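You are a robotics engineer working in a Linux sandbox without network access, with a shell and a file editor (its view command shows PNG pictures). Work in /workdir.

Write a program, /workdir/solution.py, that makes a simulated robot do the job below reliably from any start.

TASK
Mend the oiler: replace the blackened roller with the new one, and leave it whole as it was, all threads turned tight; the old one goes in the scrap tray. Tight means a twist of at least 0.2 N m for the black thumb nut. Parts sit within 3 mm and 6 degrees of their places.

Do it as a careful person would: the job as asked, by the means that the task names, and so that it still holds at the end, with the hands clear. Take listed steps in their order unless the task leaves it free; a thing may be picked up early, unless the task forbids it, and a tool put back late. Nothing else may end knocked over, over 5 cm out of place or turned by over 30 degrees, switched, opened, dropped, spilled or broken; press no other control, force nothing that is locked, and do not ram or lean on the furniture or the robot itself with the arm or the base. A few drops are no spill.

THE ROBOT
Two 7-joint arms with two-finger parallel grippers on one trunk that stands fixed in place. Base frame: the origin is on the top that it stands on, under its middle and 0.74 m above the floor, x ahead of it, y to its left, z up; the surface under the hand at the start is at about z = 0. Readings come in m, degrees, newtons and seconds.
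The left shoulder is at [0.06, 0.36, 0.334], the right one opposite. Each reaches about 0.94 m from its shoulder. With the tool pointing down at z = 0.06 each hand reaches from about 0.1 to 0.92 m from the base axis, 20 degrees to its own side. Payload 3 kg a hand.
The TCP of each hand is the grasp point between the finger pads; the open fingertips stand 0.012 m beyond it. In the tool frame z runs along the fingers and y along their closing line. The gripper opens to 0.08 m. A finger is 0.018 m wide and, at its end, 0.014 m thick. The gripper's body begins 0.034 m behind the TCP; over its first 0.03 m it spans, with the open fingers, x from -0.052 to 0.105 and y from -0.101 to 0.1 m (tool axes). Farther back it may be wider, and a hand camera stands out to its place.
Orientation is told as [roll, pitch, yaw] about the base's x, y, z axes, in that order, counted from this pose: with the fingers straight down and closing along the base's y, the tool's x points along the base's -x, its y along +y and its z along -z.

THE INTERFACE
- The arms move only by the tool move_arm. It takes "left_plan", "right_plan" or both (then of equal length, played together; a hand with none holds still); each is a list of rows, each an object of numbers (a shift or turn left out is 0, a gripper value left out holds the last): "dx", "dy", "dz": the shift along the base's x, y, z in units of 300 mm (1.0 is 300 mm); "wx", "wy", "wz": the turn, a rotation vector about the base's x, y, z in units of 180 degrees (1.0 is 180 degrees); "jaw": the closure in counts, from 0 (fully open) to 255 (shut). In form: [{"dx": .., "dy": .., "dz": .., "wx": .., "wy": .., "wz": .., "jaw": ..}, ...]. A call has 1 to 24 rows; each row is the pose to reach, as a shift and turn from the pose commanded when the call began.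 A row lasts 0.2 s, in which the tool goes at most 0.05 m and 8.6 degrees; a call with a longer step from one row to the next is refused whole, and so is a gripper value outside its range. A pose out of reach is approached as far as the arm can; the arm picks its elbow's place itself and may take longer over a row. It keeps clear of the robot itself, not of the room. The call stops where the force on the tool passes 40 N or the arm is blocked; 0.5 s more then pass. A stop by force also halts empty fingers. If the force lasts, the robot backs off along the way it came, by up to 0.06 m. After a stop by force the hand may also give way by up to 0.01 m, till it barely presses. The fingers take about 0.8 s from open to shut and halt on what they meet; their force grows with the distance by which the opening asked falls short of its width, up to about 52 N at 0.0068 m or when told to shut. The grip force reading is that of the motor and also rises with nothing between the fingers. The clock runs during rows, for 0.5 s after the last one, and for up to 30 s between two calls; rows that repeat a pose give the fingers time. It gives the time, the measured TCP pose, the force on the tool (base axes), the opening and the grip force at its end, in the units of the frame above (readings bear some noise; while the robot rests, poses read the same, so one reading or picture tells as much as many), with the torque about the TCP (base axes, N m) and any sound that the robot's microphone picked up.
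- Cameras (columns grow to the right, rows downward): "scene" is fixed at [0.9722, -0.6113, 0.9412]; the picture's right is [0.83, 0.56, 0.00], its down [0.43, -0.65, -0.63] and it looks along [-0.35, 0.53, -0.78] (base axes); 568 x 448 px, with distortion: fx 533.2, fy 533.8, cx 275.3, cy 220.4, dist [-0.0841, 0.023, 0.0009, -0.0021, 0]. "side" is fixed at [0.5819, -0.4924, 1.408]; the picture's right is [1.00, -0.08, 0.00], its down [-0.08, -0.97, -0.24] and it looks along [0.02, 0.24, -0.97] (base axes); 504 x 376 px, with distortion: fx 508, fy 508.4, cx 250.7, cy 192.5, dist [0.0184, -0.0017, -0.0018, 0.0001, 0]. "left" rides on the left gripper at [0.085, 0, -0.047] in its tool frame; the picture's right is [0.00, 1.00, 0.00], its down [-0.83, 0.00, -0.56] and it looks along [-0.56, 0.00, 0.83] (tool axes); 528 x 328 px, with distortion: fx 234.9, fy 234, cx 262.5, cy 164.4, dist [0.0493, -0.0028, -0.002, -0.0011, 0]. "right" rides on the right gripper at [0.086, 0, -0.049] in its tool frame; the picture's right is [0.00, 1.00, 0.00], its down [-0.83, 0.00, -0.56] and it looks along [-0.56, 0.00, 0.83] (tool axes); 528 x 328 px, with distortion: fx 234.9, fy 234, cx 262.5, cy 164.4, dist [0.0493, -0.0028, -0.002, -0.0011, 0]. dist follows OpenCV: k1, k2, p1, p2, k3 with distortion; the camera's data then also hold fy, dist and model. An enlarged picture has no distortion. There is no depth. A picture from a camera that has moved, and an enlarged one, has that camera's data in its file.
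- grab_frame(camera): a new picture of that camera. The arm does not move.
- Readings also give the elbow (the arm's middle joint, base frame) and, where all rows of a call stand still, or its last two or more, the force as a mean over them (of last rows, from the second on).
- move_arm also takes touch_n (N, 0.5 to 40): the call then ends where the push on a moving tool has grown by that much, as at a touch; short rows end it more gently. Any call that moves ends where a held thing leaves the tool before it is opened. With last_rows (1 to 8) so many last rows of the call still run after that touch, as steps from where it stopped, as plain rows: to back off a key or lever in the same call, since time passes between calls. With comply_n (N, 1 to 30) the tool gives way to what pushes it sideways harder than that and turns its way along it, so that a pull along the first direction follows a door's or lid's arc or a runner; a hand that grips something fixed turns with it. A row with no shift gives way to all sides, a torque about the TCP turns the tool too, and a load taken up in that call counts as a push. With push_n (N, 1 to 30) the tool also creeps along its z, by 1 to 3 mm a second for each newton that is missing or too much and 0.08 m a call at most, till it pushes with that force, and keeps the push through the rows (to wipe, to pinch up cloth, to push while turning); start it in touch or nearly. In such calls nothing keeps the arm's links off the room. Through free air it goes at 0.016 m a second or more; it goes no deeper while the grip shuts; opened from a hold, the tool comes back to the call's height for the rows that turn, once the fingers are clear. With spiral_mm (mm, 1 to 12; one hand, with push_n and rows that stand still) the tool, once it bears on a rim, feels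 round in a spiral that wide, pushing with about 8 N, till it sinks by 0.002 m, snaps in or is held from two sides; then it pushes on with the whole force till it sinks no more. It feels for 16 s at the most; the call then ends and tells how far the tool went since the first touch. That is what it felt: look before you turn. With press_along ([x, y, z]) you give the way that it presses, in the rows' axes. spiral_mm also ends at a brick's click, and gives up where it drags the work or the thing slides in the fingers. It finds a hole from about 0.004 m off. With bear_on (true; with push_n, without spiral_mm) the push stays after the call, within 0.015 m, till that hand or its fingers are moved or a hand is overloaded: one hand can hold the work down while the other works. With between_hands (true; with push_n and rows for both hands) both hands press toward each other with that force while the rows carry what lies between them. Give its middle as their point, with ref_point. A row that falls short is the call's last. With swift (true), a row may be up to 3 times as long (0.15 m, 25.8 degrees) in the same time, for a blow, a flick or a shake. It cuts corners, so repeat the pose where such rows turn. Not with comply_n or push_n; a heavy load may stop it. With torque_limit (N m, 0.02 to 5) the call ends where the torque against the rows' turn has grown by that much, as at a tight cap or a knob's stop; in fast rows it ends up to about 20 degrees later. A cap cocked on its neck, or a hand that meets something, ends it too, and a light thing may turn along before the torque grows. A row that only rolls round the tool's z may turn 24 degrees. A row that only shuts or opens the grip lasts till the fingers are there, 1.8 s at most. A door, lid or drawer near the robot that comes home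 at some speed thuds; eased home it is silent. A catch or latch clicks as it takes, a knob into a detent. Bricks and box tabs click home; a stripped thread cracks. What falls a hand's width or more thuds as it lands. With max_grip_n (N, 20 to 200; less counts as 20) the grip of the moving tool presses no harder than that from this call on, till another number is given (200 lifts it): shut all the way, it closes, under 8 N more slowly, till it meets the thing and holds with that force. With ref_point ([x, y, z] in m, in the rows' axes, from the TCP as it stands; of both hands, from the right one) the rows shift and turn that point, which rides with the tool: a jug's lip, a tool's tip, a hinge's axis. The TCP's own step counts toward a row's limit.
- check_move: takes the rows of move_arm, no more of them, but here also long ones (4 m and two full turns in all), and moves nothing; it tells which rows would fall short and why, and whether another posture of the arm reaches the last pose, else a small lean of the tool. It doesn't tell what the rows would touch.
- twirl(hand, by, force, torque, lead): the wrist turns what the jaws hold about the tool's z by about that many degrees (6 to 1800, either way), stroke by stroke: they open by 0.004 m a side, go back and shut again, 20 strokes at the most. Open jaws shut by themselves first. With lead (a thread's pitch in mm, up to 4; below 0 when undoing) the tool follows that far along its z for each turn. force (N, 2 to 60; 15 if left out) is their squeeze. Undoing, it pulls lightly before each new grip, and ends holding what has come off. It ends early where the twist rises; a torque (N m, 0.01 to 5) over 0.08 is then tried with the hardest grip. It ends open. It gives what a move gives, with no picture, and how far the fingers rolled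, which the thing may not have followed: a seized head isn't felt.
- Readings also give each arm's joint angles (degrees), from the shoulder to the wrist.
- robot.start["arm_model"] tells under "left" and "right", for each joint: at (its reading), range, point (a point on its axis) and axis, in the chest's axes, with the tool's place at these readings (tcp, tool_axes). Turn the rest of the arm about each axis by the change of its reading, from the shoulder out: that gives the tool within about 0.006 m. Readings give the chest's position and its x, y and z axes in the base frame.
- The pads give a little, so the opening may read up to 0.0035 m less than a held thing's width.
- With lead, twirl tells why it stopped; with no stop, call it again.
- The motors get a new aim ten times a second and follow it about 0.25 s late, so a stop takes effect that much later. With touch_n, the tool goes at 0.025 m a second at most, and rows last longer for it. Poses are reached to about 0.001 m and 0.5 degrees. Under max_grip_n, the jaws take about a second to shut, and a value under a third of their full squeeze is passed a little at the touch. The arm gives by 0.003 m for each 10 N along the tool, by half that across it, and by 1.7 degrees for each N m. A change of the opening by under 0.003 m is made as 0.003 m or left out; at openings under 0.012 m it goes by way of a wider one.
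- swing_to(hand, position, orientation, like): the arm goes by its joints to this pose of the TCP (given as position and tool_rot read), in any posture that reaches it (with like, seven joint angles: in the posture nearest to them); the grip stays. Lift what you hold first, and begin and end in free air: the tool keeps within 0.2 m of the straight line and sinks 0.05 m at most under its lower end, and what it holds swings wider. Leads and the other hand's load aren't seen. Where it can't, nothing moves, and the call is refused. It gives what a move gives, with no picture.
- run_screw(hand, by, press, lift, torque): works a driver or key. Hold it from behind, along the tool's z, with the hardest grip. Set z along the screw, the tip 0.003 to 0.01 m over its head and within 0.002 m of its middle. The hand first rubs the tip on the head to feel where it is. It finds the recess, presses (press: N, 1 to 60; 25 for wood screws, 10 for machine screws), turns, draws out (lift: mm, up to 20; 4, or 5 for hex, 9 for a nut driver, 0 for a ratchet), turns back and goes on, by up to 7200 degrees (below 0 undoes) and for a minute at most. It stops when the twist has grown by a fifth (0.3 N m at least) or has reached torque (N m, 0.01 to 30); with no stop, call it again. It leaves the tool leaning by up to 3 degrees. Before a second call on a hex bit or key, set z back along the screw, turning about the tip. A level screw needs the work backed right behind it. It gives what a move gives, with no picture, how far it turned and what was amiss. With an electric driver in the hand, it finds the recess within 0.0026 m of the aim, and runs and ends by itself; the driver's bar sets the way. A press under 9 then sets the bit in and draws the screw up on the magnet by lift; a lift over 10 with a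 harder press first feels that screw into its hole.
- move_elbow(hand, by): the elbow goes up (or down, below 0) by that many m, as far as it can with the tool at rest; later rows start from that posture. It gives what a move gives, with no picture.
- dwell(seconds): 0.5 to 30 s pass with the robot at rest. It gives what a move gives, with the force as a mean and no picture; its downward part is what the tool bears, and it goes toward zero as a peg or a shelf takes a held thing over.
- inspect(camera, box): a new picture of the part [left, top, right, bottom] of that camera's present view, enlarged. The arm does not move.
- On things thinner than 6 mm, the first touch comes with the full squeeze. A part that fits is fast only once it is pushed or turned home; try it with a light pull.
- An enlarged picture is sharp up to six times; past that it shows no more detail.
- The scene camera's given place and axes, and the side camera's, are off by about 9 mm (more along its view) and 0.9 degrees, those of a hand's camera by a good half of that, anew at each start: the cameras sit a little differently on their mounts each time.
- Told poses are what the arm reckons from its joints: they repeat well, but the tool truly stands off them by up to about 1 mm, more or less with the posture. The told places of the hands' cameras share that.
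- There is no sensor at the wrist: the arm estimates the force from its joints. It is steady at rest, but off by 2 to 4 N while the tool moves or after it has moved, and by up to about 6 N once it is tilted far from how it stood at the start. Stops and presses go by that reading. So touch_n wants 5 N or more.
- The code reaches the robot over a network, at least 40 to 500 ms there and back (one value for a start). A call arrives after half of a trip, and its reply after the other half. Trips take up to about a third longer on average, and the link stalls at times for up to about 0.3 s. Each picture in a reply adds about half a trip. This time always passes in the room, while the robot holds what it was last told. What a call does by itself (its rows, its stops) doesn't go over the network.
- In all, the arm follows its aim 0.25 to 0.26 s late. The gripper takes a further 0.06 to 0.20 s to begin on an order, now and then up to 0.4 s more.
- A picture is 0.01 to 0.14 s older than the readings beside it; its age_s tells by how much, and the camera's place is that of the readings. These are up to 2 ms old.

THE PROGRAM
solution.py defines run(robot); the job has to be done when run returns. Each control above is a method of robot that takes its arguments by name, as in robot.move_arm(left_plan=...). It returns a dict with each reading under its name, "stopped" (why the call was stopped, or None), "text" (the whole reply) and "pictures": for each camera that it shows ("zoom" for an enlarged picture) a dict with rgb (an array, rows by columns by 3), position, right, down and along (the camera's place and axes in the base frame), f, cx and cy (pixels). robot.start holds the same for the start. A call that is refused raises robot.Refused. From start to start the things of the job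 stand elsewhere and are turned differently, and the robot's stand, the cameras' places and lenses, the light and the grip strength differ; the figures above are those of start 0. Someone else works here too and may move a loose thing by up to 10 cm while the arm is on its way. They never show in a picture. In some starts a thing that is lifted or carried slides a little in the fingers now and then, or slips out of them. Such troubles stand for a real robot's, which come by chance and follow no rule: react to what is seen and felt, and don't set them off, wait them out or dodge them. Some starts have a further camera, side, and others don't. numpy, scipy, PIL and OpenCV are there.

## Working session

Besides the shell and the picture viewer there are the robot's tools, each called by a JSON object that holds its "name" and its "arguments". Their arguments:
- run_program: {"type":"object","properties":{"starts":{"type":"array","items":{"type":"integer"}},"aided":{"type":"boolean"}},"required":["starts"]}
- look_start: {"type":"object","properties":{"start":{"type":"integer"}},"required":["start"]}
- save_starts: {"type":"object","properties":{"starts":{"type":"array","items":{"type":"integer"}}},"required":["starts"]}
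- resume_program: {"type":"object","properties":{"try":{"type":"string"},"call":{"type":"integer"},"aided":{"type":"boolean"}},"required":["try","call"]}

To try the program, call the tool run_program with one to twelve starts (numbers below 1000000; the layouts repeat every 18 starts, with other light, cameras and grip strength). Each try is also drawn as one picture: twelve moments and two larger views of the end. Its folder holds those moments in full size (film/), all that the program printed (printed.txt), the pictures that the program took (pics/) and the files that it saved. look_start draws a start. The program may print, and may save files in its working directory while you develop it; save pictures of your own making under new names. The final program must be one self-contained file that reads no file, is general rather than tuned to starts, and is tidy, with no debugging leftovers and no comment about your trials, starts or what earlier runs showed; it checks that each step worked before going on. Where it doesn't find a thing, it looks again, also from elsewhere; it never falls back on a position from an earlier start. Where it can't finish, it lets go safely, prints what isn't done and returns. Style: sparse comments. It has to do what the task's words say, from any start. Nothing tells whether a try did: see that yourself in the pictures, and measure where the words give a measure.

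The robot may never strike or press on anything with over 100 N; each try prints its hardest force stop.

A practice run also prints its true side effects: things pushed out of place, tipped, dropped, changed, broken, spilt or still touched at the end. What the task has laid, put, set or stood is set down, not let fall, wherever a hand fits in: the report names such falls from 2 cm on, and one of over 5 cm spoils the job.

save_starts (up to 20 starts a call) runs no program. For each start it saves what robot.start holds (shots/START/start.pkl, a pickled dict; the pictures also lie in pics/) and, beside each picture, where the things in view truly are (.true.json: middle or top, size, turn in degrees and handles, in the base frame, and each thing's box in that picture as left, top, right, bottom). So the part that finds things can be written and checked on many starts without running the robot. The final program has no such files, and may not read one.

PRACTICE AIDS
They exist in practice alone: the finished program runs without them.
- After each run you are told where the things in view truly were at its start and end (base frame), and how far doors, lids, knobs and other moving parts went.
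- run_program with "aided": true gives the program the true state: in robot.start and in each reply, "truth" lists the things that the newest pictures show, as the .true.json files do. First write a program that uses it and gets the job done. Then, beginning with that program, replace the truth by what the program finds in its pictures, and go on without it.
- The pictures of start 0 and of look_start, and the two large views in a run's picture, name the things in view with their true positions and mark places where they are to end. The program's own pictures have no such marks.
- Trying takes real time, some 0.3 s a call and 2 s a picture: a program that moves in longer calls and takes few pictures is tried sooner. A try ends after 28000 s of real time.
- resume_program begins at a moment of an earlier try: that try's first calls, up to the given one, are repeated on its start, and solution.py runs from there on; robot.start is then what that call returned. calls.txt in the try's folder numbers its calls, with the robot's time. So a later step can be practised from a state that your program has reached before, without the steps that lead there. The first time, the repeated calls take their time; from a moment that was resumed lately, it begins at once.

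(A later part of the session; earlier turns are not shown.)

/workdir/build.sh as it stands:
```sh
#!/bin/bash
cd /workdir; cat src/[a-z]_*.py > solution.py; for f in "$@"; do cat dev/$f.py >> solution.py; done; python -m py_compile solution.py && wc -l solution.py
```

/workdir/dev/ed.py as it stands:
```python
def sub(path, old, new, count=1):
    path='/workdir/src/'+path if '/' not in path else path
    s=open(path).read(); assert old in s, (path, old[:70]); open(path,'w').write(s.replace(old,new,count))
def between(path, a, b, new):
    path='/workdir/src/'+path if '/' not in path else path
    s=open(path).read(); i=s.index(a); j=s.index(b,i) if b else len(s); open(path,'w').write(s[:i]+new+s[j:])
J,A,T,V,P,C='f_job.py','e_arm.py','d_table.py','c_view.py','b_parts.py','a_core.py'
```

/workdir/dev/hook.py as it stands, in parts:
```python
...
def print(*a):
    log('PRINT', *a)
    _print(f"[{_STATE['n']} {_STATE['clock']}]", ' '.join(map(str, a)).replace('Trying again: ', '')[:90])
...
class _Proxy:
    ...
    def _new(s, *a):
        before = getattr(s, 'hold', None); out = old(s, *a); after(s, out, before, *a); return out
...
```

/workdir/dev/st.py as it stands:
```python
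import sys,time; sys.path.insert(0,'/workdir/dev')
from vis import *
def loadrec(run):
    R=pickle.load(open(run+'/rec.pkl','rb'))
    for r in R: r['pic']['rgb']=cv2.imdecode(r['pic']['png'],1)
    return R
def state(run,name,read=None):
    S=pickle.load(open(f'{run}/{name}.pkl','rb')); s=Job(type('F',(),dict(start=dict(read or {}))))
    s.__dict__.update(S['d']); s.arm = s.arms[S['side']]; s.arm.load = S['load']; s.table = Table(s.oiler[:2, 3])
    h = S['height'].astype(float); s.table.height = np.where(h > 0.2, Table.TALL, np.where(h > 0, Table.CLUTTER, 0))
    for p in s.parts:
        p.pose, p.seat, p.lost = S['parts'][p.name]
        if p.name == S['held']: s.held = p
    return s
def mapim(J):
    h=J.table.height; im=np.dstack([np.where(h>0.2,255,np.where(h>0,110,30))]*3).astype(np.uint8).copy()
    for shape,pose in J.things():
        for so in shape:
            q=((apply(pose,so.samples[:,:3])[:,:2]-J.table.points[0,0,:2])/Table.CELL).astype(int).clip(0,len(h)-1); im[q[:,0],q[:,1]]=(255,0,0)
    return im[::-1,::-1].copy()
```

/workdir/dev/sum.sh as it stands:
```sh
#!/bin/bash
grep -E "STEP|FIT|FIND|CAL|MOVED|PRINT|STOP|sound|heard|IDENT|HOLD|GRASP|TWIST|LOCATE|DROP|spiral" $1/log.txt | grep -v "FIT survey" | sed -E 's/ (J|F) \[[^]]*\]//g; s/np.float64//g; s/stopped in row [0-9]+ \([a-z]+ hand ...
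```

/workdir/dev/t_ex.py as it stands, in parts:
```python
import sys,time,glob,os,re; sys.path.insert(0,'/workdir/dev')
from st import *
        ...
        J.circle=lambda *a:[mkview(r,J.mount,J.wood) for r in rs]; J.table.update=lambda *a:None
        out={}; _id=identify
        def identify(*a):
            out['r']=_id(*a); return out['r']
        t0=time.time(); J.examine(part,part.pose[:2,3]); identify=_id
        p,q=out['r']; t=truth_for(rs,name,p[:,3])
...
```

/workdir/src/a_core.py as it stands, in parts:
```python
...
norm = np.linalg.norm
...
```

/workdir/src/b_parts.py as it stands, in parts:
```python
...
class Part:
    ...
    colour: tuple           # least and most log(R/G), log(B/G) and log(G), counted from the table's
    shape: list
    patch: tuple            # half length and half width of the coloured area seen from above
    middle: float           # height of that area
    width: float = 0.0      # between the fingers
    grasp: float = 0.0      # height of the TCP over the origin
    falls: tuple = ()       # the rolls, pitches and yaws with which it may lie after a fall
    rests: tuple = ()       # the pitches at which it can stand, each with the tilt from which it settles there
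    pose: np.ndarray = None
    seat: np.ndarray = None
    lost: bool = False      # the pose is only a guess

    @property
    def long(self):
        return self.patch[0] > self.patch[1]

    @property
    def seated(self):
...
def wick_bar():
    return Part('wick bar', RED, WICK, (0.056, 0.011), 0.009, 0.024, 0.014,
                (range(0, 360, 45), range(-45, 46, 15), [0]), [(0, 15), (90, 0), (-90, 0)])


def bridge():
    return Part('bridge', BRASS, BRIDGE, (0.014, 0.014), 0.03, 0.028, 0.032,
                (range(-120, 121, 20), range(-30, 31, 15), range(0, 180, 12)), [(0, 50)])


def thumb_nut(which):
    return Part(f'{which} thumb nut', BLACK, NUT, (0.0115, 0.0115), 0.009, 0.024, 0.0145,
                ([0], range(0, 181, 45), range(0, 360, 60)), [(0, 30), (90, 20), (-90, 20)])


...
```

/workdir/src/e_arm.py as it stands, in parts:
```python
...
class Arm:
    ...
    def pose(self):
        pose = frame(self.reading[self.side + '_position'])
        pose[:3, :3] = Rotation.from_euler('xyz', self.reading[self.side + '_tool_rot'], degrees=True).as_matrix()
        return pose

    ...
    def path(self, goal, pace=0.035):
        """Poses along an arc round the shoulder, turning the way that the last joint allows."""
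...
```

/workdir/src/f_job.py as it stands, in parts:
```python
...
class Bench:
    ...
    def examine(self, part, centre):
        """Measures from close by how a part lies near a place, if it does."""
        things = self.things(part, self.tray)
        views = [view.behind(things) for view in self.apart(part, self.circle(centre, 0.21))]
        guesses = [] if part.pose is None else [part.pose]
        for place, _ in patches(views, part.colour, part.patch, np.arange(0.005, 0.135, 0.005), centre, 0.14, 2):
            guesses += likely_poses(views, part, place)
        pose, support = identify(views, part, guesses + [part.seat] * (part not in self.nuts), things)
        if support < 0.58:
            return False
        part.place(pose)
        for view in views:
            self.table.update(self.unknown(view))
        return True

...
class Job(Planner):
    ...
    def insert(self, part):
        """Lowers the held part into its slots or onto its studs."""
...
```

```bash
cd /workdir; python - <<'E'
s=open('dev/t_ex.py').read()
s=s.replace("out={}; _id=identify","import vis; out={}; _id=vis.identify").replace("def identify(*a):","def _new(*a):").replace("t0=time.time(); J.examine(part,part.pose[:2,3]); identify=_id","vis.identify=_new; t0=time.time(); J.examine(part,part.pose[:2,3]); vis.identify=_id")
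open('dev/t_ex.py','w').write(s)
E
python dev/t_ex.py wick runs/016_start* 2>&1 | tail -20
```

```text
016_start56 139 wick b t  0 z  8 -> tilt   5 q 0.73 err [ 0.  -1.  -1.3] [ 5. -0. 61.] 15.9
016_start56 240 wick b t  0 z  8 -> tilt   3 q 0.76 err [ 0.2 -0.8 -1. ] [  3.  -0. 111.] 15.2
016_start57 143 wick b t  0 z 99 -> tilt   1 q 0.76 err [-1.   0.7 -0.8] [  1.   0. 172.] 16.4
016_start59 155 wick b t 63 z 44 -> tilt  64 q 0.59 err [ 0.5 -0.   2. ] [-58.  34. 135.] 16.8
016_start59 256 wick b t 63 z 44 -> tilt 165 q 0.86 err [269.2 116.2 -18.7] [165.   0.   1.] 13.5
016_start62 147 wick b t  0 z 82 -> tilt   1 q 0.68 err [-0.3  0.1  0.2] [-1.  0. -0.] 15.8
016_start63 127 wick b t  0 z 82 -> tilt   1 q 0.75 err [ 0.  -0.9  0. ] [ 1.  0. -0.] 15.5
016_start63 264 wick b t  0 z  8 -> tilt   0 q 0.77 err [ 0.2 -1.1 -1.2] [-0.  0.  1.] 9.4
```

```bash
cd /workdir; python - <<'E'
import glob,re,numpy as np
rows=[]
for f in sorted(glob.glob('runs/01[5-9]*/log.txt')):
    for l in open(f):
        m=re.match(r'\s+IDENT (.*?) (-?[\d.]+) \[.*err (\[[^]]*\])',l)
        if m: e=np.linalg.norm(eval(m.group(3))); rows.append((m.group(1).split()[-1],e>6,float(m.group(2))))
for k in ('nut','bridge','bar','roller'):
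    print(k,'good',sorted(r[2] for r in rows if r[0]==k and not r[1])); print(k,'BAD',sorted(r[2] for r in rows if r[0]==k and r[1]))
E
dev/sum.sh runs/016_start58 200 | tail -32; dev/sum.sh runs/016_start61 200 | tail -14
```

```text
nut good [0.68, 0.68, 0.69, 0.7, 0.75, 0.75, 0.76, 0.76, 0.77, 0.77, 0.78, 0.78, 0.78, 0.79, 0.79, 0.79, 0.79, 0.79, 0.8, 0.82, 0.83, 0.83, 0.84, 0.84, 0.85, 0.86, 0.86]
nut BAD [0.4, 0.41, 0.43, 0.44, 0.47, 0.47, 0.49, 0.49, 0.49, 0.5, 0.51, 0.51, 0.52, 0.52, 0.53, 0.55, 0.57]
bridge good [0.54, 0.55, 0.56, 0.57, 0.57, 0.57, 0.58, 0.59, 0.59, 0.59, 0.59, 0.6, 0.6, 0.6, 0.6, 0.6, 0.6, 0.61, 0.61, 0.61, 0.68, 0.69, 0.7, 0.73, 0.76, 0.76, 0.78, 0.78, 0.8]
bridge BAD [0.21, 0.22, 0.24, 0.26, 0.27, 0.27, 0.27, 0.28, 0.29, 0.29, 0.29, 0.3, 0.3, 0.3, 0.31, 0.31, 0.31, 0.32]
bar good [0.28, 0.49, 0.49, 0.68, 0.73, 0.75, 0.75, 0.76, 0.77]
bar BAD [0.38, 0.39, 0.41, 0.43, 0.81, 0.83]
roller good [0.73, 0.76, 0.76, 0.77, 0.78, 0.78, 0.78, 0.78, 0.78, 0.79, 0.79, 0.79, 0.79, 0.79, 0.79, 0.79, 0.85, 0.85, 0.89]
roller BAD [0.37]
PRINT Trying again: the hand met something on its way to the bridge
LOCATE bridge call 386
   IDENT bridge 0.6 [551.2, -342.6, 28.6, -112.8, 0.1, 25.8] tilt 113 err [-0.7, -0.0, 1.0] -0.2 true [0.543, -0.324, 0.02] 112
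   GRASP bridge [0.0, 0.0, 30.0, 0.0, 85.0, -90.1] hand [539.2, -317.7, 16.9, 0.0, -27.8, -64.1]
PRINT Trying again: the hand met something on its way to the bridge
LOCATE bridge call 407
   IDENT bridge 0.59 [551.2, -342.9, 28.9, -113.1, -0.4, 25.6] tilt 113 err [-0.8, -0.1, 0.6] -0.4 true [0.543, -0.324, 0.02] 112
   GRASP bridge [0.1, -8.1, 26.6, 0.0, 80.0, -89.6] hand [539.3, -318.0, 25.8, 0.0, -33.1, -64.5]
423 1193.3 take_off>pick>take>lower [0.5389, -0.3187, 0.0605] [0.3, -33.0, -64.7] Tz -0.06 op 0.0399 0.3 STOP  touch
424 1194.5 take_off>pick>take>lower [0.539, -0.3188, 0.0605] [0.3, -33.0, -64.7] Tz -0.12 op 0.0399 0.2 STOP  touch
PRINT Trying again: the hand met something on its way to the bridge
LOCATE bridge call 426
   IDENT bridge 0.61 [551.3, -342.6, 28.6, -112.6, 0.1, 25.8] tilt 113 err [-0.6, -0.1, 0.9] -0.2 true [0.543, -0.324, 0.02] 112
   GRASP bridge [0.0, 0.0, 30.0, 0.0, -85.0, 89.9] hand [539.3, -317.7, 17.1, 0.0, 27.6, 115.8]
441 1244.6 take_off>pick>take>lower [0.5401, -0.3176, 0.0604] [0.3, 27.4, 116.2] Tz 0.02 op 0.0399 0.2 STOP  touch
442 1245.8 take_off>pick>take>lower [0.5399, -0.3174, 0.0604] [0.1, 27.4, 116.1] Tz -0.09 op 0.0399 0.1 STOP  touch
PRINT Trying again: the hand met something on its way to the bridge
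LOCATE bridge call 444
   IDENT bridge 0.61 [551.6, -342.8, 28.7, -112.7, 0.1, 25.7] tilt 113 err [-0.5, -0.1, 0.5] -0.3 true [0.543, -0.324, 0.02] 112
   GRASP bridge [0.0, 0.0, 30.0, 0.0, 85.0, -90.1] hand [539.5, -317.9, 17.2, 0.0, -27.7, -64.2]
PRINT Trying again: the hand met something on its way to the bridge
LOCATE bridge call 465
   IDENT bridge 0.59 [551.7, -342.7, 29.0, -112.6, -0.6, 25.9] tilt 113 err [-0.3, -0.4, 0.6] -0.1 true [0.543, -0.324, 0.02] 112
   GRASP bridge [0.0, -0.0, 30.0, -0.0, -85.0, 90.7] hand [539.7, -317.7, 17.4, -0.0, 27.6, 115.6]
481 1347.0 take_off>pick>take>lower [0.5401, -0.3175, 0.0603] [0.2, 27.6, 116.0] Tz 0.0 op 0.0399 0.0 STOP  touch
482 1348.3 take_off>pick>take>lower [0.5402, -0.3175, 0.0603] [0.2, 27.6, 116.0] Tz -0.03 op 0.0399 0.0 STOP  touch
PRINT Trying again: the hand met something on its way to the bridge
LOCATE bridge call 484
   IDENT bridge 0.6 [551.6, -343.0, 28.6, -112.7, 0.1, 25.6] tilt 113 err [-0.5, 0.1, 0.4] -0.4 true [0.543, -0.324, 0.02] 112
   GRASP bridge [-0.0, -7.3, 27.0, 0.0, 80.0, -90.1] hand [539.6, -318.1, 24.9, -0.0, -32.7, -64.3]
PRINT Trying again: the hand met something on its way to the bridge
PRINT Stopped, as too many tries with the bridge. Not done: take off the bridge, take off the wick bar, take off the yellow roller, scrap the blackened roller, put in the new roller, put in the yellow
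   IDENT bridge 0.27 [602.2, -144.1, 92.2, 5.6, -1.8, 0.2] tilt 6 err [-35.3, 75.6, 86.3] 21.2 true [0.64, -0.213, 0.023] 168
   IDENT bridge 0.31 [600.5, -144.7, 88.4, 0.2, -3.3, -0.1] tilt 3 err [-35.9, 68.5, 90.3] 20.9 true [0.64, -0.213, 0.023] 168
   IDENT bridge 0.28 [598.2, -144.2, 92.2, 6.6, -1.7, -0.3] tilt 7 err [-40.0, 76.2, 85.1] 20.7 true [0.64, -0.213, 0.023] 168
   IDENT bridge 0.27 [599.8, -144.2, 89.4, 1.9, -2.2, -0.3] tilt 3 err [-38.0, 70.8, 88.6] 20.7 true [0.64, -0.213, 0.023] 168
   IDENT bridge 0.21 [593.2, -142.8, 84.0, 14.3, -3.7, 0.1] tilt 15 err [-42.6, 83.8, 67.5] 21.1 true [0.64, -0.213, 0.023] 168
   IDENT bridge 0.24 [724.1, -283.6, 133.0, 0.1, -11.0, 32.8] tilt 11 err [52.8, -104.7, 125.0] 53.8 true [0.64, -0.213, 0.023] 168
   IDENT bridge 0.27 [599.4, -144.6, 91.7, 0.2, -2.1, -0.2] tilt 2 err [-38.3, 68.5, 93.0] 20.8 true [0.64, -0.213, 0.023] 168
   IDENT bridge 0.3 [599.5, -144.4, 90.1, 3.5, 3.8, 0.1] tilt 5 err [-44.7, 72.5, 83.0] 21.1 true [0.64, -0.213, 0.023] 168
   IDENT bridge 0.31 [600.6, -144.4, 90.1, 1.2, -3.5, -0.1] tilt 4 err [-35.3, 70.0, 90.9] 20.9 true [0.64, -0.213, 0.023] 168
   IDENT bridge 0.3 [600.5, -144.9, 89.3, 0.4, -3.9, -0.2] tilt 4 err [-35.2, 68.5, 91.3] 20.8 true [0.64, -0.213, 0.023] 168
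   IDENT bridge 0.29 [600.5, -145.6, 90.8, -6.8, -1.3, 0.2] tilt 7 err [-37.8, 59.0, 99.1] 21.2 true [0.64, -0.213, 0.023] 168
   IDENT bridge 0.29 [601.2, -144.1, 91.2, -2.6, -0.3, 0.1] tilt 3 err [-38.3, 65.8, 94.5] 21.1 true [0.64, -0.213, 0.023] 168
   IDENT bridge 0.31 [714.5, -286.1, 134.9, 5.8, -11.6, 32.5] tilt 13 err [45.6, -90.5, 137.6] 53.5 true [0.64, -0.213, 0.023] 168
PRINT Stopped, as the bridge was not found. Not done: take off the bridge, take off the wick bar, take off the yellow roller, scrap the blackened roller, put in the new roller, put in the yellow rolle
```

```bash
cd /workdir; cat > /tmp/e3.py <<'E'
import sys; sys.path.insert(0,'/workdir/dev')
from ed import *
sub(P,'''    pose: np.ndarray = None
''','''    proof: float = 0.58     # the share of its edges that has to be seen where it lies after a fall
    pose: np.ndarray = None
''')
sub(P,"[(0, 15), (90, 0), (-90, 0)])","[(0, 15), (90, 0), (-90, 0)], 0.52)")
sub(P,"[(0, 50)])","[(0, 50)], 0.45)")
sub(P,"[(0, 30), (90, 20), (-90, 20)])","[(0, 30), (90, 20), (-90, 20)], 0.62)")
sub(J,"        if support < 0.58:","        if support < part.proof:")
E
python /tmp/e3.py; ./build.sh; for r in runs/009* runs/010* runs/013* runs/015* runs/018*; do awk -v r=$r '/^STEP/{s=$0} /held thing left|slipped/{if(!(s in seen)){seen[s]=1; print r, s, $1}}' $r/log.txt; done | cut -c1-110; dev/sum.sh runs/016_start56 180 | grep -A14 "wick bar take_off" ; dev/sum.sh runs/016_start63 180 | grep -A16 "wick bar put_in"
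```

```text
1310 solution.py
runs/013_start24  97
runs/013_start33  228
runs/013_start37  131
runs/015_start24 STEP 10 second thumb nut fasten call 235 246
runs/015_start37 STEP 5 blackened roller throw_out call 126 132
runs/018_start100 STEP 0 first thumb nut take_off call 22 50
STEP 3 wick bar take_off call 127
   GRASP wick bar [8.0, -0.0, 14.0, 0.0, 0.0, 180.0] hand [492.1, -145.7, 89.0, 0.0, 0.0, -0.1]
DROPPED wick bar row 5
PRINT Trying again: the part slipped out of the fingers
LOCATE wick bar call 139
   IDENT wick bar 0.73 [465.5, -25.7, -0.8, 4.5, -0.1, 61.5] tilt 5 err [-0.8, -0.6, -1.3] -0.5 true [0.466, -0.025, 0.008] 0
   GRASP wick bar [-24.0, -0.5, 15.7, 0.0, 0.0, 180.0] hand [477.6, -4.9, 14.9, 4.5, -0.1, 61.5]
   HOLD wick bar [0.4, 0.2, 0.9, -0.0, 0.5, -0.2] err [-0.1, -0.3, 0.3] 0.1 true [0.582, -0.004, 0.157] 5
STEP 4 yellow roller take_off call 161
   GRASP yellow roller [-8.0, 0.0, 18.0, 0.0, 0.0, 0.0] hand [508.1, -145.7, 63.0, 0.0, 0.0, 179.9]
   HOLD yellow roller [0.0, 0.1, -0.9, 0.0, 1.4, 0.1] err [-0.5, -0.3, -0.4] 0.1 true [0.515, -0.002, 0.161] 0
STEP 5 blackened roller throw_out call 173
   GRASP blackened roller [12.0, -0.0, 18.0, 0.0, 0.0, 180.0] hand [488.1, -145.7, 33.0, 0.0, 0.0, -0.1]
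   FIND scrap tray [([764.8, -29.0, -0.4], 0.72)] err [-0.2, 1.0, -0.4] 0.1 true [0.765, -0.03, 0.015] 0
   HOLD blackened roller [1.0, -0.4, -0.8, 0.0, 1.7, 0.1] err [-0.7, 0.1, -0.7] 0.4 true [0.765, -0.029, 0.162] 1
STEP 8 wick bar put_in call 256
   GRASP wick bar [-8.0, 0.0, 14.0, 0.0, 0.0, 0.0] hand [560.0, -370.0, 14.0, 0.0, 0.0, -0.0]
   FIT confirm wick bar 0.83 delta [-0.2, -1.2, 0.0, 0.0, 0.0, -0.4] err [-0.2, -1.2, -0.5] -0.4 true [0.568, -0.37, 0.008] 0
   GRASP wick bar [-8.0, 0.0, 14.0, 0.0, 0.0, 0.0] hand [559.8, -371.2, 14.0, 0.0, 0.0, -0.4]
   FIT confirm wick bar 0.13 delta [5.6, -5.6, 0.0, 0.0, 0.0, -1.0] err [-59.4, 30.7, -0.5] -2.4 true [0.632, -0.409, 0.008] 0
PRINT Trying again: the wick bar has been moved
LOCATE wick bar call 264
   IDENT wick bar 0.77 [632.2, -410.2, -0.7, -0.1, 0.1, 0.8] tilt 0 err [0.1, -1.1, -1.2] -0.2 true [0.632, -0.409, 0.008] 0
   GRASP wick bar [32.0, -0.0, 14.0, 0.0, 0.0, 180.0] hand [664.2, -409.7, 14.0, 0.0, 0.0, -179.2]
   FIT confirm wick bar 0.86 delta [0.4, 0.4, 0.0, 0.0, 0.0, -0.1] err [0.5, -0.8, -0.5] -0.2 true [0.632, -0.409, 0.008] 0
   GRASP wick bar [32.0, -0.0, 14.0, 0.0, 0.0, 180.0] hand [664.5, -409.3, 14.0, 0.0, 0.0, -179.2]
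   FIT confirm wick bar 0.86 delta [0.2, -0.1, 0.0, 0.0, 0.0, -0.1] err [0.7, -0.9, -0.5] -0.3 true [0.632, -0.409, 0.008] 0
   HOLD wick bar [0.9, 0.2, -0.4, 0.0, 1.2, -0.5] err [0.1, -0.8, -0.6] 0.0 true [0.499, -0.145, 0.107] 0
   FIT seat_offset wick bar 0.83 delta [4.6, -0.2, 3.7, -0.0, -1.8, 0.2] err [4.5, -0.9, 4.1] -0.1 true [0.5, -0.145, 0.082] 0
STEP 9 bridge put_in call 293
   GRASP bridge [0.0, 0.0, 32.0, 0.0, 0.0, 90.0] hand [664.7, -264.7, 32.0, 0.0, 0.0, 89.4]
   FIT confirm bridge 0.69 delta [0.6, -1.2, 0.0, 0.0, 0.0, 0.4] err [0.3, -1.9, 0.0] -0.2 true [0.665, -0.264, 0.023] 0awk: fatal: cannot open file `runs/009_start0/log.txt' for reading: No such file or directory
awk: fatal: cannot open file `runs/009_start1/log.txt' for reading: No such file or directory
awk: fatal: cannot open file `runs/009_start2/log.txt' for reading: No such file or directory
awk: fatal: cannot open file `runs/009_start3/log.txt' for reading: No such file or directory
awk: fatal: cannot open file `runs/009_start4/log.txt' for reading: No such file or directory
awk: fatal: cannot open file `runs/009_start5/log.txt' for reading: No such file or directory
awk: fatal: cannot open file `runs/009_start6/log.txt' for reading: No such file or directory
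awk: fatal: cannot open file `runs/009_start7/log.txt' for reading: No such file or directory
awk: fatal: cannot open file `runs/009_start8/log.txt' for reading: No such file or directory
```

```bash
cd /workdir; ./build.sh hook
```

```text
1408 solution.py
```

{"name": "run_program", "arguments": {"starts": [64,65,66,67,68,69,70,71,72,73,74,75], "aided": true}}

```text
start 64: the program ran to its end; ended at 675 s after 364 calls; force stops 0; side effects: none; picture: runs/020_start64/film.png
truly, at the start (base frame, m): new roller middle [0.608, -0.248, 0.015], turned -175.0 degrees; yellow upper roller middle [0.5, -0.145, 0.06], turned 0.0 degrees; red wick bar middle [0.5, -0.145, 0.082], turned 0.0 degrees; oiler bridge middle [0.5, -0.145, 0.115], turned 0.0 degrees; black thumb nut middle [0.443, -0.163, 0.107], turned 0.0 degrees; black thumb nut middle [0.557, -0.127, 0.107], turned 0.0 degrees; blackened roller middle [0.5, -0.145, 0.03], turned 0.0 degrees; scrap tray top [0.765, -0.03, 0.004], turned 0.0 degrees; oiler leaflet middle [0.422, 0.22, 0.133], turned 14.0 degrees; scrap tray middle [0.765, -0.03, 0.015], turned 0.0 degrees; wooden roller rest middle [0.74, -0.16, 0.016], turned 0.0 degrees
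truly, at the end (base frame, m): new roller middle [0.5, -0.145, 0.03], turned 180.0 degrees; yellow upper roller middle [0.499, -0.145, 0.06], turned 0.0 degrees; red wick bar middle [0.5, -0.145, 0.082], turned 0.0 degrees; oiler bridge middle [0.499, -0.145, 0.115], turned 0.0 degrees; black thumb nut middle [0.443, -0.163, 0.107], turned -21.0 degrees; black thumb nut middle [0.557, -0.127, 0.107], turned 81.0 degrees; blackened roller middle [0.765, -0.029, 0.019], turned 180.0 degrees; scrap tray top [0.765, -0.03, 0.004], turned 0.0 degrees; grey parts tray middle [0.235, -0.075, 0.008], turned 0.0 degrees; wooden roller rest middle [0.74, -0.16, 0.016], turned 0.0 degrees; oiler leaflet middle [0.422, 0.22, 0.133], turned 14.0 degrees
end 364 675.3

start 65: the program ran to its end; ended at 735 s after 374 calls; force stops 0; side effects: none; picture: runs/020_start65/film.png
truly, at the start (base frame, m): new roller middle [0.727, -0.219, 0.015], turned 24.0 degrees; yellow upper roller middle [0.45, -0.145, 0.06], turned 0.0 degrees; oiler bridge middle [0.45, -0.145, 0.115], turned 0.0 degrees; black thumb nut middle [0.393, -0.163, 0.107], turned 0.0 degrees; black thumb nut middle [0.507, -0.127, 0.107], turned 0.0 degrees; blackened roller middle [0.45, -0.145, 0.03], turned 0.0 degrees; scrap tray top [0.715, -0.03, 0.004], turned 0.0 degrees; oiler leaflet middle [0.333, 0.175, 0.133], turned 2.0 degrees; scrap tray middle [0.715, -0.03, 0.015], turned 0.0 degrees
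truly, at the end (base frame, m): new roller middle [0.451, -0.145, 0.03], turned 0.0 degrees; yellow upper roller middle [0.449, -0.145, 0.06], turned 0.0 degrees; oiler bridge middle [0.451, -0.146, 0.115], turned 0.0 degrees; black thumb nut middle [0.393, -0.163, 0.107], turned -64.0 degrees; black thumb nut middle [0.507, -0.127, 0.107], turned -43.0 degrees; blackened roller middle [0.715, -0.029, 0.019], turned 0.0 degrees; scrap tray top [0.715, -0.03, 0.004], turned 0.0 degrees; grey parts tray middle [0.185, -0.075, 0.008], turned 0.0 degrees; oiler leaflet middle [0.333, 0.175, 0.133], turned 2.0 degrees; wooden roller rest middle [0.722, -0.153, 0.016], turned -3.0 degrees
[50 123.2] the part slipped out of the fingers
end 374 734.9

start 66: the program ran to its end; ended at 709 s after 384 calls; force stops 0; side effects: none; picture: runs/020_start66/film.png
truly, at the start (base frame, m): new roller middle [0.818, -0.334, 0.015], turned -119.0 degrees; yellow upper roller middle [0.6, -0.145, 0.06], turned 0.0 degrees; oiler bridge middle [0.6, -0.145, 0.115], turned 0.0 degrees; black thumb nut middle [0.543, -0.163, 0.107], turned 0.0 degrees; black thumb nut middle [0.657, -0.127, 0.107], turned 0.0 degrees; blackened roller middle [0.6, -0.145, 0.03], turned 0.0 degrees; scrap tray top [0.865, -0.03, 0.004], turned 0.0 degrees; oiler leaflet middle [0.672, 0.222, 0.133], turned -20.0 degrees; grey parts tray middle [0.335, -0.075, 0.008], turned 0.0 degrees; wooden roller rest middle [0.741, -0.294, 0.016], turned 14.0 degrees; scrap tray middle [0.865, -0.03, 0.015], turned 0.0 degrees
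truly, at the end (base frame, m): new roller middle [0.6, -0.145, 0.03], turned -180.0 degrees; yellow upper roller middle [0.6, -0.145, 0.06], turned 0.0 degrees; oiler bridge middle [0.601, -0.145, 0.115], turned 0.0 degrees; black thumb nut middle [0.543, -0.163, 0.107], turned 133.0 degrees; black thumb nut middle [0.657, -0.127, 0.107], turned -8.0 degrees; blackened roller middle [0.855, -0.029, 0.019], turned -1.0 degrees; scrap tray top [0.865, -0.03, 0.004], turned 0.0 degrees; grey parts tray middle [0.335, -0.075, 0.008], turned 0.0 degrees; wooden roller rest middle [0.741, -0.294, 0.016], turned 14.0 degrees
end 384 708.5

start 67: the program ran to its end; ended at 759 s after 395 calls; force stops 0; side effects: none; picture: runs/020_start67/film.png
truly, at the start (base frame, m): new roller middle [0.632, -0.064, 0.015], turned 31.0 degrees; yellow upper roller middle [0.6, -0.145, 0.06], turned 0.0 degrees; oiler bridge middle [0.6, -0.145, 0.115], turned 0.0 degrees; black thumb nut middle [0.543, -0.163, 0.107], turned 0.0 degrees; black thumb nut middle [0.657, -0.127, 0.107], turned 0.0 degrees; blackened roller middle [0.6, -0.145, 0.03], turned 0.0 degrees; scrap tray top [0.865, -0.03, 0.004], turned 0.0 degrees; oiler leaflet middle [0.674, 0.2, 0.133], turned -1.0 degrees; grey parts tray middle [0.335, -0.075, 0.008], turned 0.0 degrees
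truly, at the end (base frame, m): new roller middle [0.6, -0.145, 0.03], turned 0.0 degrees; yellow upper roller middle [0.6, -0.145, 0.06], turned 0.0 degrees; red wick bar middle [0.6, -0.145, 0.082], turned 0.0 degrees; oiler bridge middle [0.601, -0.145, 0.115], turned 0.0 degrees; black thumb nut middle [0.543, -0.163, 0.107], turned 8.0 degrees; black thumb nut middle [0.657, -0.127, 0.107], turned 78.0 degrees; blackened roller middle [0.855, -0.028, 0.019], turned -180.0 degrees; scrap tray top [0.865, -0.03, 0.004], turned 0.0 degrees; grey parts tray middle [0.335, -0.075, 0.008], turned 0.0 degrees; wooden roller rest middle [0.84, -0.16, 0.016], turned 0.0 degrees; oiler leaflet middle [0.674, 0.2, 0.133], turned -1.0 degrees
end 395 759.0

start 68: the program ran to its end; ended at 958 s after 468 calls; force stops 0; side effects: none; picture: runs/020_start68/film.png
truly, at the start (base frame, m): new roller middle [0.578, 0.226, 0.015], turned -126.0 degrees; yellow upper roller middle [0.495, 0.15, 0.06], turned 90.0 degrees; red wick bar middle [0.495, 0.15, 0.082], turned 90.0 degrees; oiler bridge middle [0.495, 0.15, 0.115], turned 90.0 degrees; black thumb nut middle [0.513, 0.093, 0.107], turned 90.0 degrees; black thumb nut middle [0.477, 0.207, 0.107], turned 90.0 degrees; blackened roller middle [0.495, 0.15, 0.03], turned 90.0 degrees; scrap tray top [0.38, 0.415, 0.004], turned 90.0 degrees; scrap tray middle [0.38, 0.415, 0.015], turned 90.0 degrees; wooden roller rest middle [0.51, 0.39, 0.016], turned 90.0 degrees; grey parts tray middle [0.425, -0.115, 0.008], turned 90.0 degrees
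truly, at the end (base frame, m): new roller middle [0.495, 0.151, 0.03], turned -90.0 degrees; yellow upper roller middle [0.495, 0.15, 0.06], turned 90.0 degrees; oiler bridge middle [0.495, 0.15, 0.115], turned 91.0 degrees; black thumb nut middle [0.513, 0.093, 0.107], turned 139.0 degrees; black thumb nut middle [0.477, 0.207, 0.107], turned -73.0 degrees; blackened roller middle [0.379, 0.415, 0.019], turned 90.0 degrees; scrap tray top [0.38, 0.415, 0.004], turned 90.0 degrees; grey parts tray middle [0.425, -0.115, 0.008], turned 90.0 degrees; oiler leaflet middle [0.166, 0.026, 0.133], turned 92.0 degrees; wooden roller rest middle [0.51, 0.39, 0.016], turned 90.0 degrees
[93 234.9] the part slipped out of the fingers
[192 429.0] the part slipped out of the fingers
[273 557.0] the part slipped out of the fingers
end 468 957.5

start 69: the program ran to its end; ended at 1285 s after 631 calls; force stops 1, the hardest at 40 N; side effects: none; picture: runs/020_start69/film.png
truly, at the start (base frame, m): new roller middle [0.619, -0.24, 0.015], turned -37.0 degrees; yellow upper roller middle [0.6, -0.145, 0.06], turned 0.0 degrees; red wick bar middle [0.6, -0.145, 0.082], turned 0.0 degrees; oiler bridge middle [0.6, -0.145, 0.115], turned 0.0 degrees; black thumb nut middle [0.543, -0.163, 0.107], turned 0.0 degrees; black thumb nut middle [0.657, -0.127, 0.107], turned 0.0 degrees; blackened roller middle [0.6, -0.145, 0.03], turned 0.0 degrees; scrap tray top [0.798, -0.058, 0.004], turned -175.0 degrees; oiler leaflet middle [0.657, 0.238, 0.133], turned 4.0 degrees; scrap tray middle [0.798, -0.058, 0.015], turned -175.0 degrees
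truly, at the end (base frame, m): new roller middle [0.6, -0.145, 0.03], turned 180.0 degrees; yellow upper roller middle [0.599, -0.145, 0.06], turned 0.0 degrees; red wick bar middle [0.6, -0.145, 0.082], turned 0.0 degrees; oiler bridge middle [0.601, -0.146, 0.115], turned 0.0 degrees; black thumb nut middle [0.494, -0.294, 0.007], turned -38.0 degrees; black thumb nut middle [0.567, -0.213, 0.007], turned 176.0 degrees; blackened roller middle [0.797, -0.057, 0.019], turned 5.0 degrees; scrap tray top [0.798, -0.058, 0.004], turned -175.0 degrees; grey parts tray middle [0.335, -0.075, 0.008], turned 0.0 degrees; scrap tray middle [0.798, -0.058, 0.015], turned -175.0 degrees; wooden roller rest middle [0.84, -0.16, 0.016], turned 0.0 degrees
[204 402.4] the part slipped out of the fingers
[260 493.1] the second thumb nut has been moved
[283 535.3] the hand met something on its way to the second thumb nut
[314 597.5] the hand met something on its way to the second thumb nut
[336 639.8] the hand met something on its way to the second thumb nut
[357 682.7] the hand met something on its way to the second thumb nut
[384 742.0] the second thumb nut has been moved
[412 806.8] the second thumb nut has been moved
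[430 841.2] the second thumb nut has been moved
[458 905.4] the second thumb nut has been moved
[486 971.0] the second thumb nut has been moved
[518 1043.1] the hand met something on its way to the second thumb nut
[538 1078.9] the hand met something on its way to the second thumb nut
[555 1110.0] the second thumb nut has been moved
[573 1145.8] the second thumb nut has been moved
[601 1213.4] the second thumb nut has been moved
[629 1280.6] the second thumb nut has been moved
[629 1280.6] Stopped, as too many tries with the second thumb nut. Not done: fasten the second thumb nu
end 631 1284.5

start 70: the program ran to its end; ended at 698 s after 365 calls; force stops 0; side effects: none; picture: runs/020_start70/film.png
truly, at the start (base frame, m): new roller middle [0.606, -0.243, 0.015], turned -17.0 degrees; yellow upper roller middle [0.5, -0.145, 0.06], turned 0.0 degrees; red wick bar middle [0.5, -0.145, 0.082], turned 0.0 degrees; oiler bridge middle [0.5, -0.145, 0.115], turned 0.0 degrees; black thumb nut middle [0.443, -0.163, 0.107], turned 0.0 degrees; black thumb nut middle [0.557, -0.127, 0.107], turned 0.0 degrees; blackened roller middle [0.5, -0.145, 0.03], turned 0.0 degrees; scrap tray top [0.765, -0.03, 0.004], turned 0.0 degrees; oiler leaflet middle [0.517, 0.198, 0.133], turned -8.0 degrees; grey parts tray middle [0.235, -0.075, 0.008], turned 0.0 degrees
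truly, at the end (base frame, m): new roller middle [0.5, -0.145, 0.03], turned -180.0 degrees; yellow upper roller middle [0.499, -0.144, 0.06], turned 0.0 degrees; red wick bar middle [0.5, -0.145, 0.082], turned 0.0 degrees; oiler bridge middle [0.5, -0.145, 0.115], turned 0.0 degrees; black thumb nut middle [0.443, -0.163, 0.107], turned 39.0 degrees; black thumb nut middle [0.557, -0.127, 0.107], turned 82.0 degrees; blackened roller middle [0.755, -0.029, 0.019], turned 0.0 degrees; scrap tray top [0.765, -0.03, 0.004], turned 0.0 degrees; grey parts tray middle [0.235, -0.075, 0.008], turned 0.0 degrees; wooden roller rest middle [0.74, -0.16, 0.016], turned 0.0 degrees; oiler leaflet middle [0.517, 0.198, 0.133], turned -8.0 degrees
end 365 697.9

start 71: the program ran to its end; ended at 859 s after 407 calls; force stops 0; side effects: none; picture: runs/020_start71/film.png
truly, at the start (base frame, m): new roller middle [0.774, -0.366, 0.015], turned -148.0 degrees; yellow upper roller middle [0.5, -0.145, 0.06], turned 0.0 degrees; oiler bridge middle [0.5, -0.145, 0.115], turned 0.0 degrees; black thumb nut middle [0.443, -0.163, 0.107], turned 0.0 degrees; black thumb nut middle [0.557, -0.127, 0.107], turned 0.0 degrees; blackened roller middle [0.5, -0.145, 0.03], turned 0.0 degrees; scrap tray top [0.765, -0.03, 0.004], turned 0.0 degrees; oiler leaflet middle [0.487, 0.228, 0.133], turned -17.0 degrees; wooden roller rest middle [0.722, -0.216, 0.016], turned -3.0 degrees
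truly, at the end (base frame, m): new roller middle [0.502, -0.145, 0.03], turned -180.0 degrees; yellow upper roller middle [0.499, -0.145, 0.06], turned 0.0 degrees; oiler bridge middle [0.5, -0.145, 0.115], turned 0.0 degrees; black thumb nut middle [0.443, -0.163, 0.107], turned -52.0 degrees; black thumb nut middle [0.557, -0.127, 0.107], turned 109.0 degrees; blackened roller middle [0.764, -0.029, 0.019], turned 0.0 degrees; scrap tray top [0.765, -0.03, 0.004], turned 0.0 degrees; grey parts tray middle [0.235, -0.075, 0.008], turned 0.0 degrees; wooden roller rest middle [0.722, -0.216, 0.016], turned -3.0 degrees; oiler leaflet middle [0.487, 0.228, 0.133], turned -17.0 degrees
[77 212.3] the part slipped out of the fingers
[213 476.9] the part slipped out of the fingers
end 407 859.1

start 72: the program ran to its end; ended at 1220 s after 611 calls; force stops 0; side effects: none; picture: runs/020_start72/film.png
truly, at the start (base frame, m): new roller middle [0.684, -0.265, 0.015], turned -55.0 degrees; yellow upper roller middle [0.6, -0.145, 0.06], turned 0.0 degrees; oiler bridge middle [0.6, -0.145, 0.115], turned 0.0 degrees; black thumb nut middle [0.543, -0.163, 0.107], turned 0.0 degrees; black thumb nut middle [0.657, -0.127, 0.107], turned 0.0 degrees; blackened roller middle [0.6, -0.145, 0.03], turned 0.0 degrees; scrap tray top [0.865, -0.03, 0.004], turned 0.0 degrees; oiler leaflet middle [0.597, 0.222, 0.133], turned -11.0 degrees; wooden roller rest middle [0.782, -0.231, 0.016], turned -16.0 degrees; grey parts tray middle [0.335, -0.075, 0.008], turned 0.0 degrees
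truly, at the end (base frame, m): new roller middle [0.601, -0.145, 0.03], turned -180.0 degrees; yellow upper roller middle [0.601, -0.145, 0.06], turned 0.0 degrees; oiler bridge middle [0.6, -0.144, 0.115], turned 0.0 degrees; black thumb nut middle [0.543, -0.163, 0.107], turned 160.0 degrees; black thumb nut middle [0.657, -0.127, 0.107], turned -176.0 degrees; blackened roller middle [0.853, -0.029, 0.019], turned -180.0 degrees; scrap tray top [0.865, -0.03, 0.004], turned 0.0 degrees; grey parts tray middle [0.335, -0.075, 0.008], turned 0.0 degrees; wooden roller rest middle [0.782, -0.231, 0.016], turned -16.0 degrees; oiler leaflet middle [0.597, 0.222, 0.133], turned -11.0 degrees
[72 183.6] the part slipped out of the fingers
[140 311.3] the part slipped out of the fingers
[256 504.5] the part slipped out of the fingers
[373 778.1] the hand met something on its way to the wick bar
end 611 1220.3

start 73: the program ran to its end; ended at 742 s after 357 calls; force stops 0; side effects: none; picture: runs/020_start73/film.png
truly, at the start (base frame, m): new roller middle [0.371, 0.229, 0.015], turned -165.0 degrees; yellow upper roller middle [0.6, 0.145, 0.06], turned -180.0 degrees; red wick bar middle [0.6, 0.145, 0.082], turned -180.0 degrees; oiler bridge middle [0.6, 0.145, 0.115], turned 180.0 degrees; black thumb nut middle [0.657, 0.163, 0.107], turned -180.0 degrees; black thumb nut middle [0.543, 0.127, 0.107], turned -180.0 degrees; blackened roller middle [0.6, 0.145, 0.03], turned -180.0 degrees; scrap tray top [0.335, 0.03, 0.004], turned -180.0 degrees; oiler leaflet middle [0.517, -0.231, 0.133], turned 174.0 degrees; scrap tray middle [0.335, 0.03, 0.015], turned -180.0 degrees; wooden roller rest middle [0.36, 0.16, 0.016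], turned -180.0 degrees
truly, at the end (base frame, m): new roller middle [0.601, 0.145, 0.03], turned -180.0 degrees; yellow upper roller middle [0.6, 0.145, 0.06], turned 180.0 degrees; red wick bar middle [0.601, 0.145, 0.082], turned 180.0 degrees; oiler bridge middle [0.6, 0.145, 0.115], turned -180.0 degrees; black thumb nut middle [0.657, 0.163, 0.107], turned 164.0 degrees; black thumb nut middle [0.543, 0.127, 0.107], turned -111.0 degrees; blackened roller middle [0.335, 0.028, 0.019], turned -180.0 degrees; scrap tray top [0.335, 0.03, 0.004], turned -180.0 degrees; wooden roller rest middle [0.36, 0.16, 0.016], turned -180.0 degrees; scrap tray middle [0.335, 0.03, 0.015], turned -180.0 degrees; oiler leaflet middle [0.517, -0.231, 0.133], turned 174.0 degrees; grey parts tray middle [0.865, 0.075, 0.008], turned -180.0 degrees
end 357 741.5

start 74: the program ran to its end; ended at 712 s after 384 calls; force stops 0; side effects: none; picture: runs/020_start74/film.png
truly, at the start (base frame, m): new roller middle [0.607, -0.323, 0.015], turned 15.0 degrees; yellow upper roller middle [0.5, -0.145, 0.06], turned 0.0 degrees; oiler bridge middle [0.5, -0.145, 0.115], turned 0.0 degrees; black thumb nut middle [0.443, -0.163, 0.107], turned 0.0 degrees; black thumb nut middle [0.557, -0.127, 0.107], turned 0.0 degrees; blackened roller middle [0.5, -0.145, 0.03], turned 0.0 degrees; scrap tray top [0.765, -0.03, 0.004], turned 0.0 degrees; oiler leaflet middle [0.595, 0.244, 0.133], turned 13.0 degrees; scrap tray middle [0.765, -0.03, 0.015], turned 0.0 degrees
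truly, at the end (base frame, m): new roller middle [0.5, -0.145, 0.03], turned 0.0 degrees; yellow upper roller middle [0.499, -0.145, 0.06], turned 0.0 degrees; oiler bridge middle [0.5, -0.145, 0.115], turned 0.0 degrees; black thumb nut middle [0.443, -0.163, 0.107], turned -50.0 degrees; black thumb nut middle [0.557, -0.127, 0.107], turned 20.0 degrees; blackened roller middle [0.756, -0.028, 0.019], turned 180.0 degrees; scrap tray top [0.765, -0.03, 0.004], turned 0.0 degrees; grey parts tray middle [0.235, -0.075, 0.008], turned 0.0 degrees; wooden roller rest middle [0.696, -0.276, 0.016], turned -5.0 degrees
[120 268.9] the part slipped out of the fingers
[139 303.1] the part slipped out of the fingers
end 384 711.6

start 75: the program ran to its end; ended at 801 s after 383 calls; force stops 0; side effects: none; picture: runs/020_start75/film.png
truly, at the start (base frame, m): new roller middle [0.351, 0.293, 0.015], turned 75.0 degrees; yellow upper roller middle [0.6, 0.145, 0.06], turned 180.0 degrees; oiler bridge middle [0.6, 0.145, 0.115], turned 180.0 degrees; black thumb nut middle [0.657, 0.163, 0.107], turned 180.0 degrees; black thumb nut middle [0.543, 0.127, 0.107], turned 180.0 degrees; blackened roller middle [0.6, 0.145, 0.03], turned 180.0 degrees; scrap tray top [0.419, 0.05, 0.004], turned -179.0 degrees; oiler leaflet middle [0.608, -0.197, 0.133], turned 170.0 degrees; scrap tray middle [0.419, 0.05, 0.015], turned -179.0 degrees; wooden roller rest middle [0.447, 0.318, 0.016], turned -150.0 degrees
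truly, at the end (base frame, m): new roller middle [0.601, 0.144, 0.03], turned 0.0 degrees; yellow upper roller middle [0.6, 0.145, 0.06], turned -180.0 degrees; oiler bridge middle [0.6, 0.145, 0.115], turned -180.0 degrees; black thumb nut middle [0.657, 0.163, 0.107], turned 74.0 degrees; black thumb nut middle [0.543, 0.127, 0.107], turned -115.0 degrees; blackened roller middle [0.42, 0.047, 0.019], turned -178.0 degrees; scrap tray top [0.419, 0.05, 0.004], turned -179.0 degrees; scrap tray middle [0.419, 0.05, 0.015], turned -179.0 degrees; wooden roller rest middle [0.447, 0.318, 0.016], turned -150.0 degrees; oiler leaflet middle [0.608, -0.197, 0.133], turned 170.0 degrees; grey parts tray middle [0.865, 0.075, 0.008], turned 180.0 degrees
end 383 800.9
```

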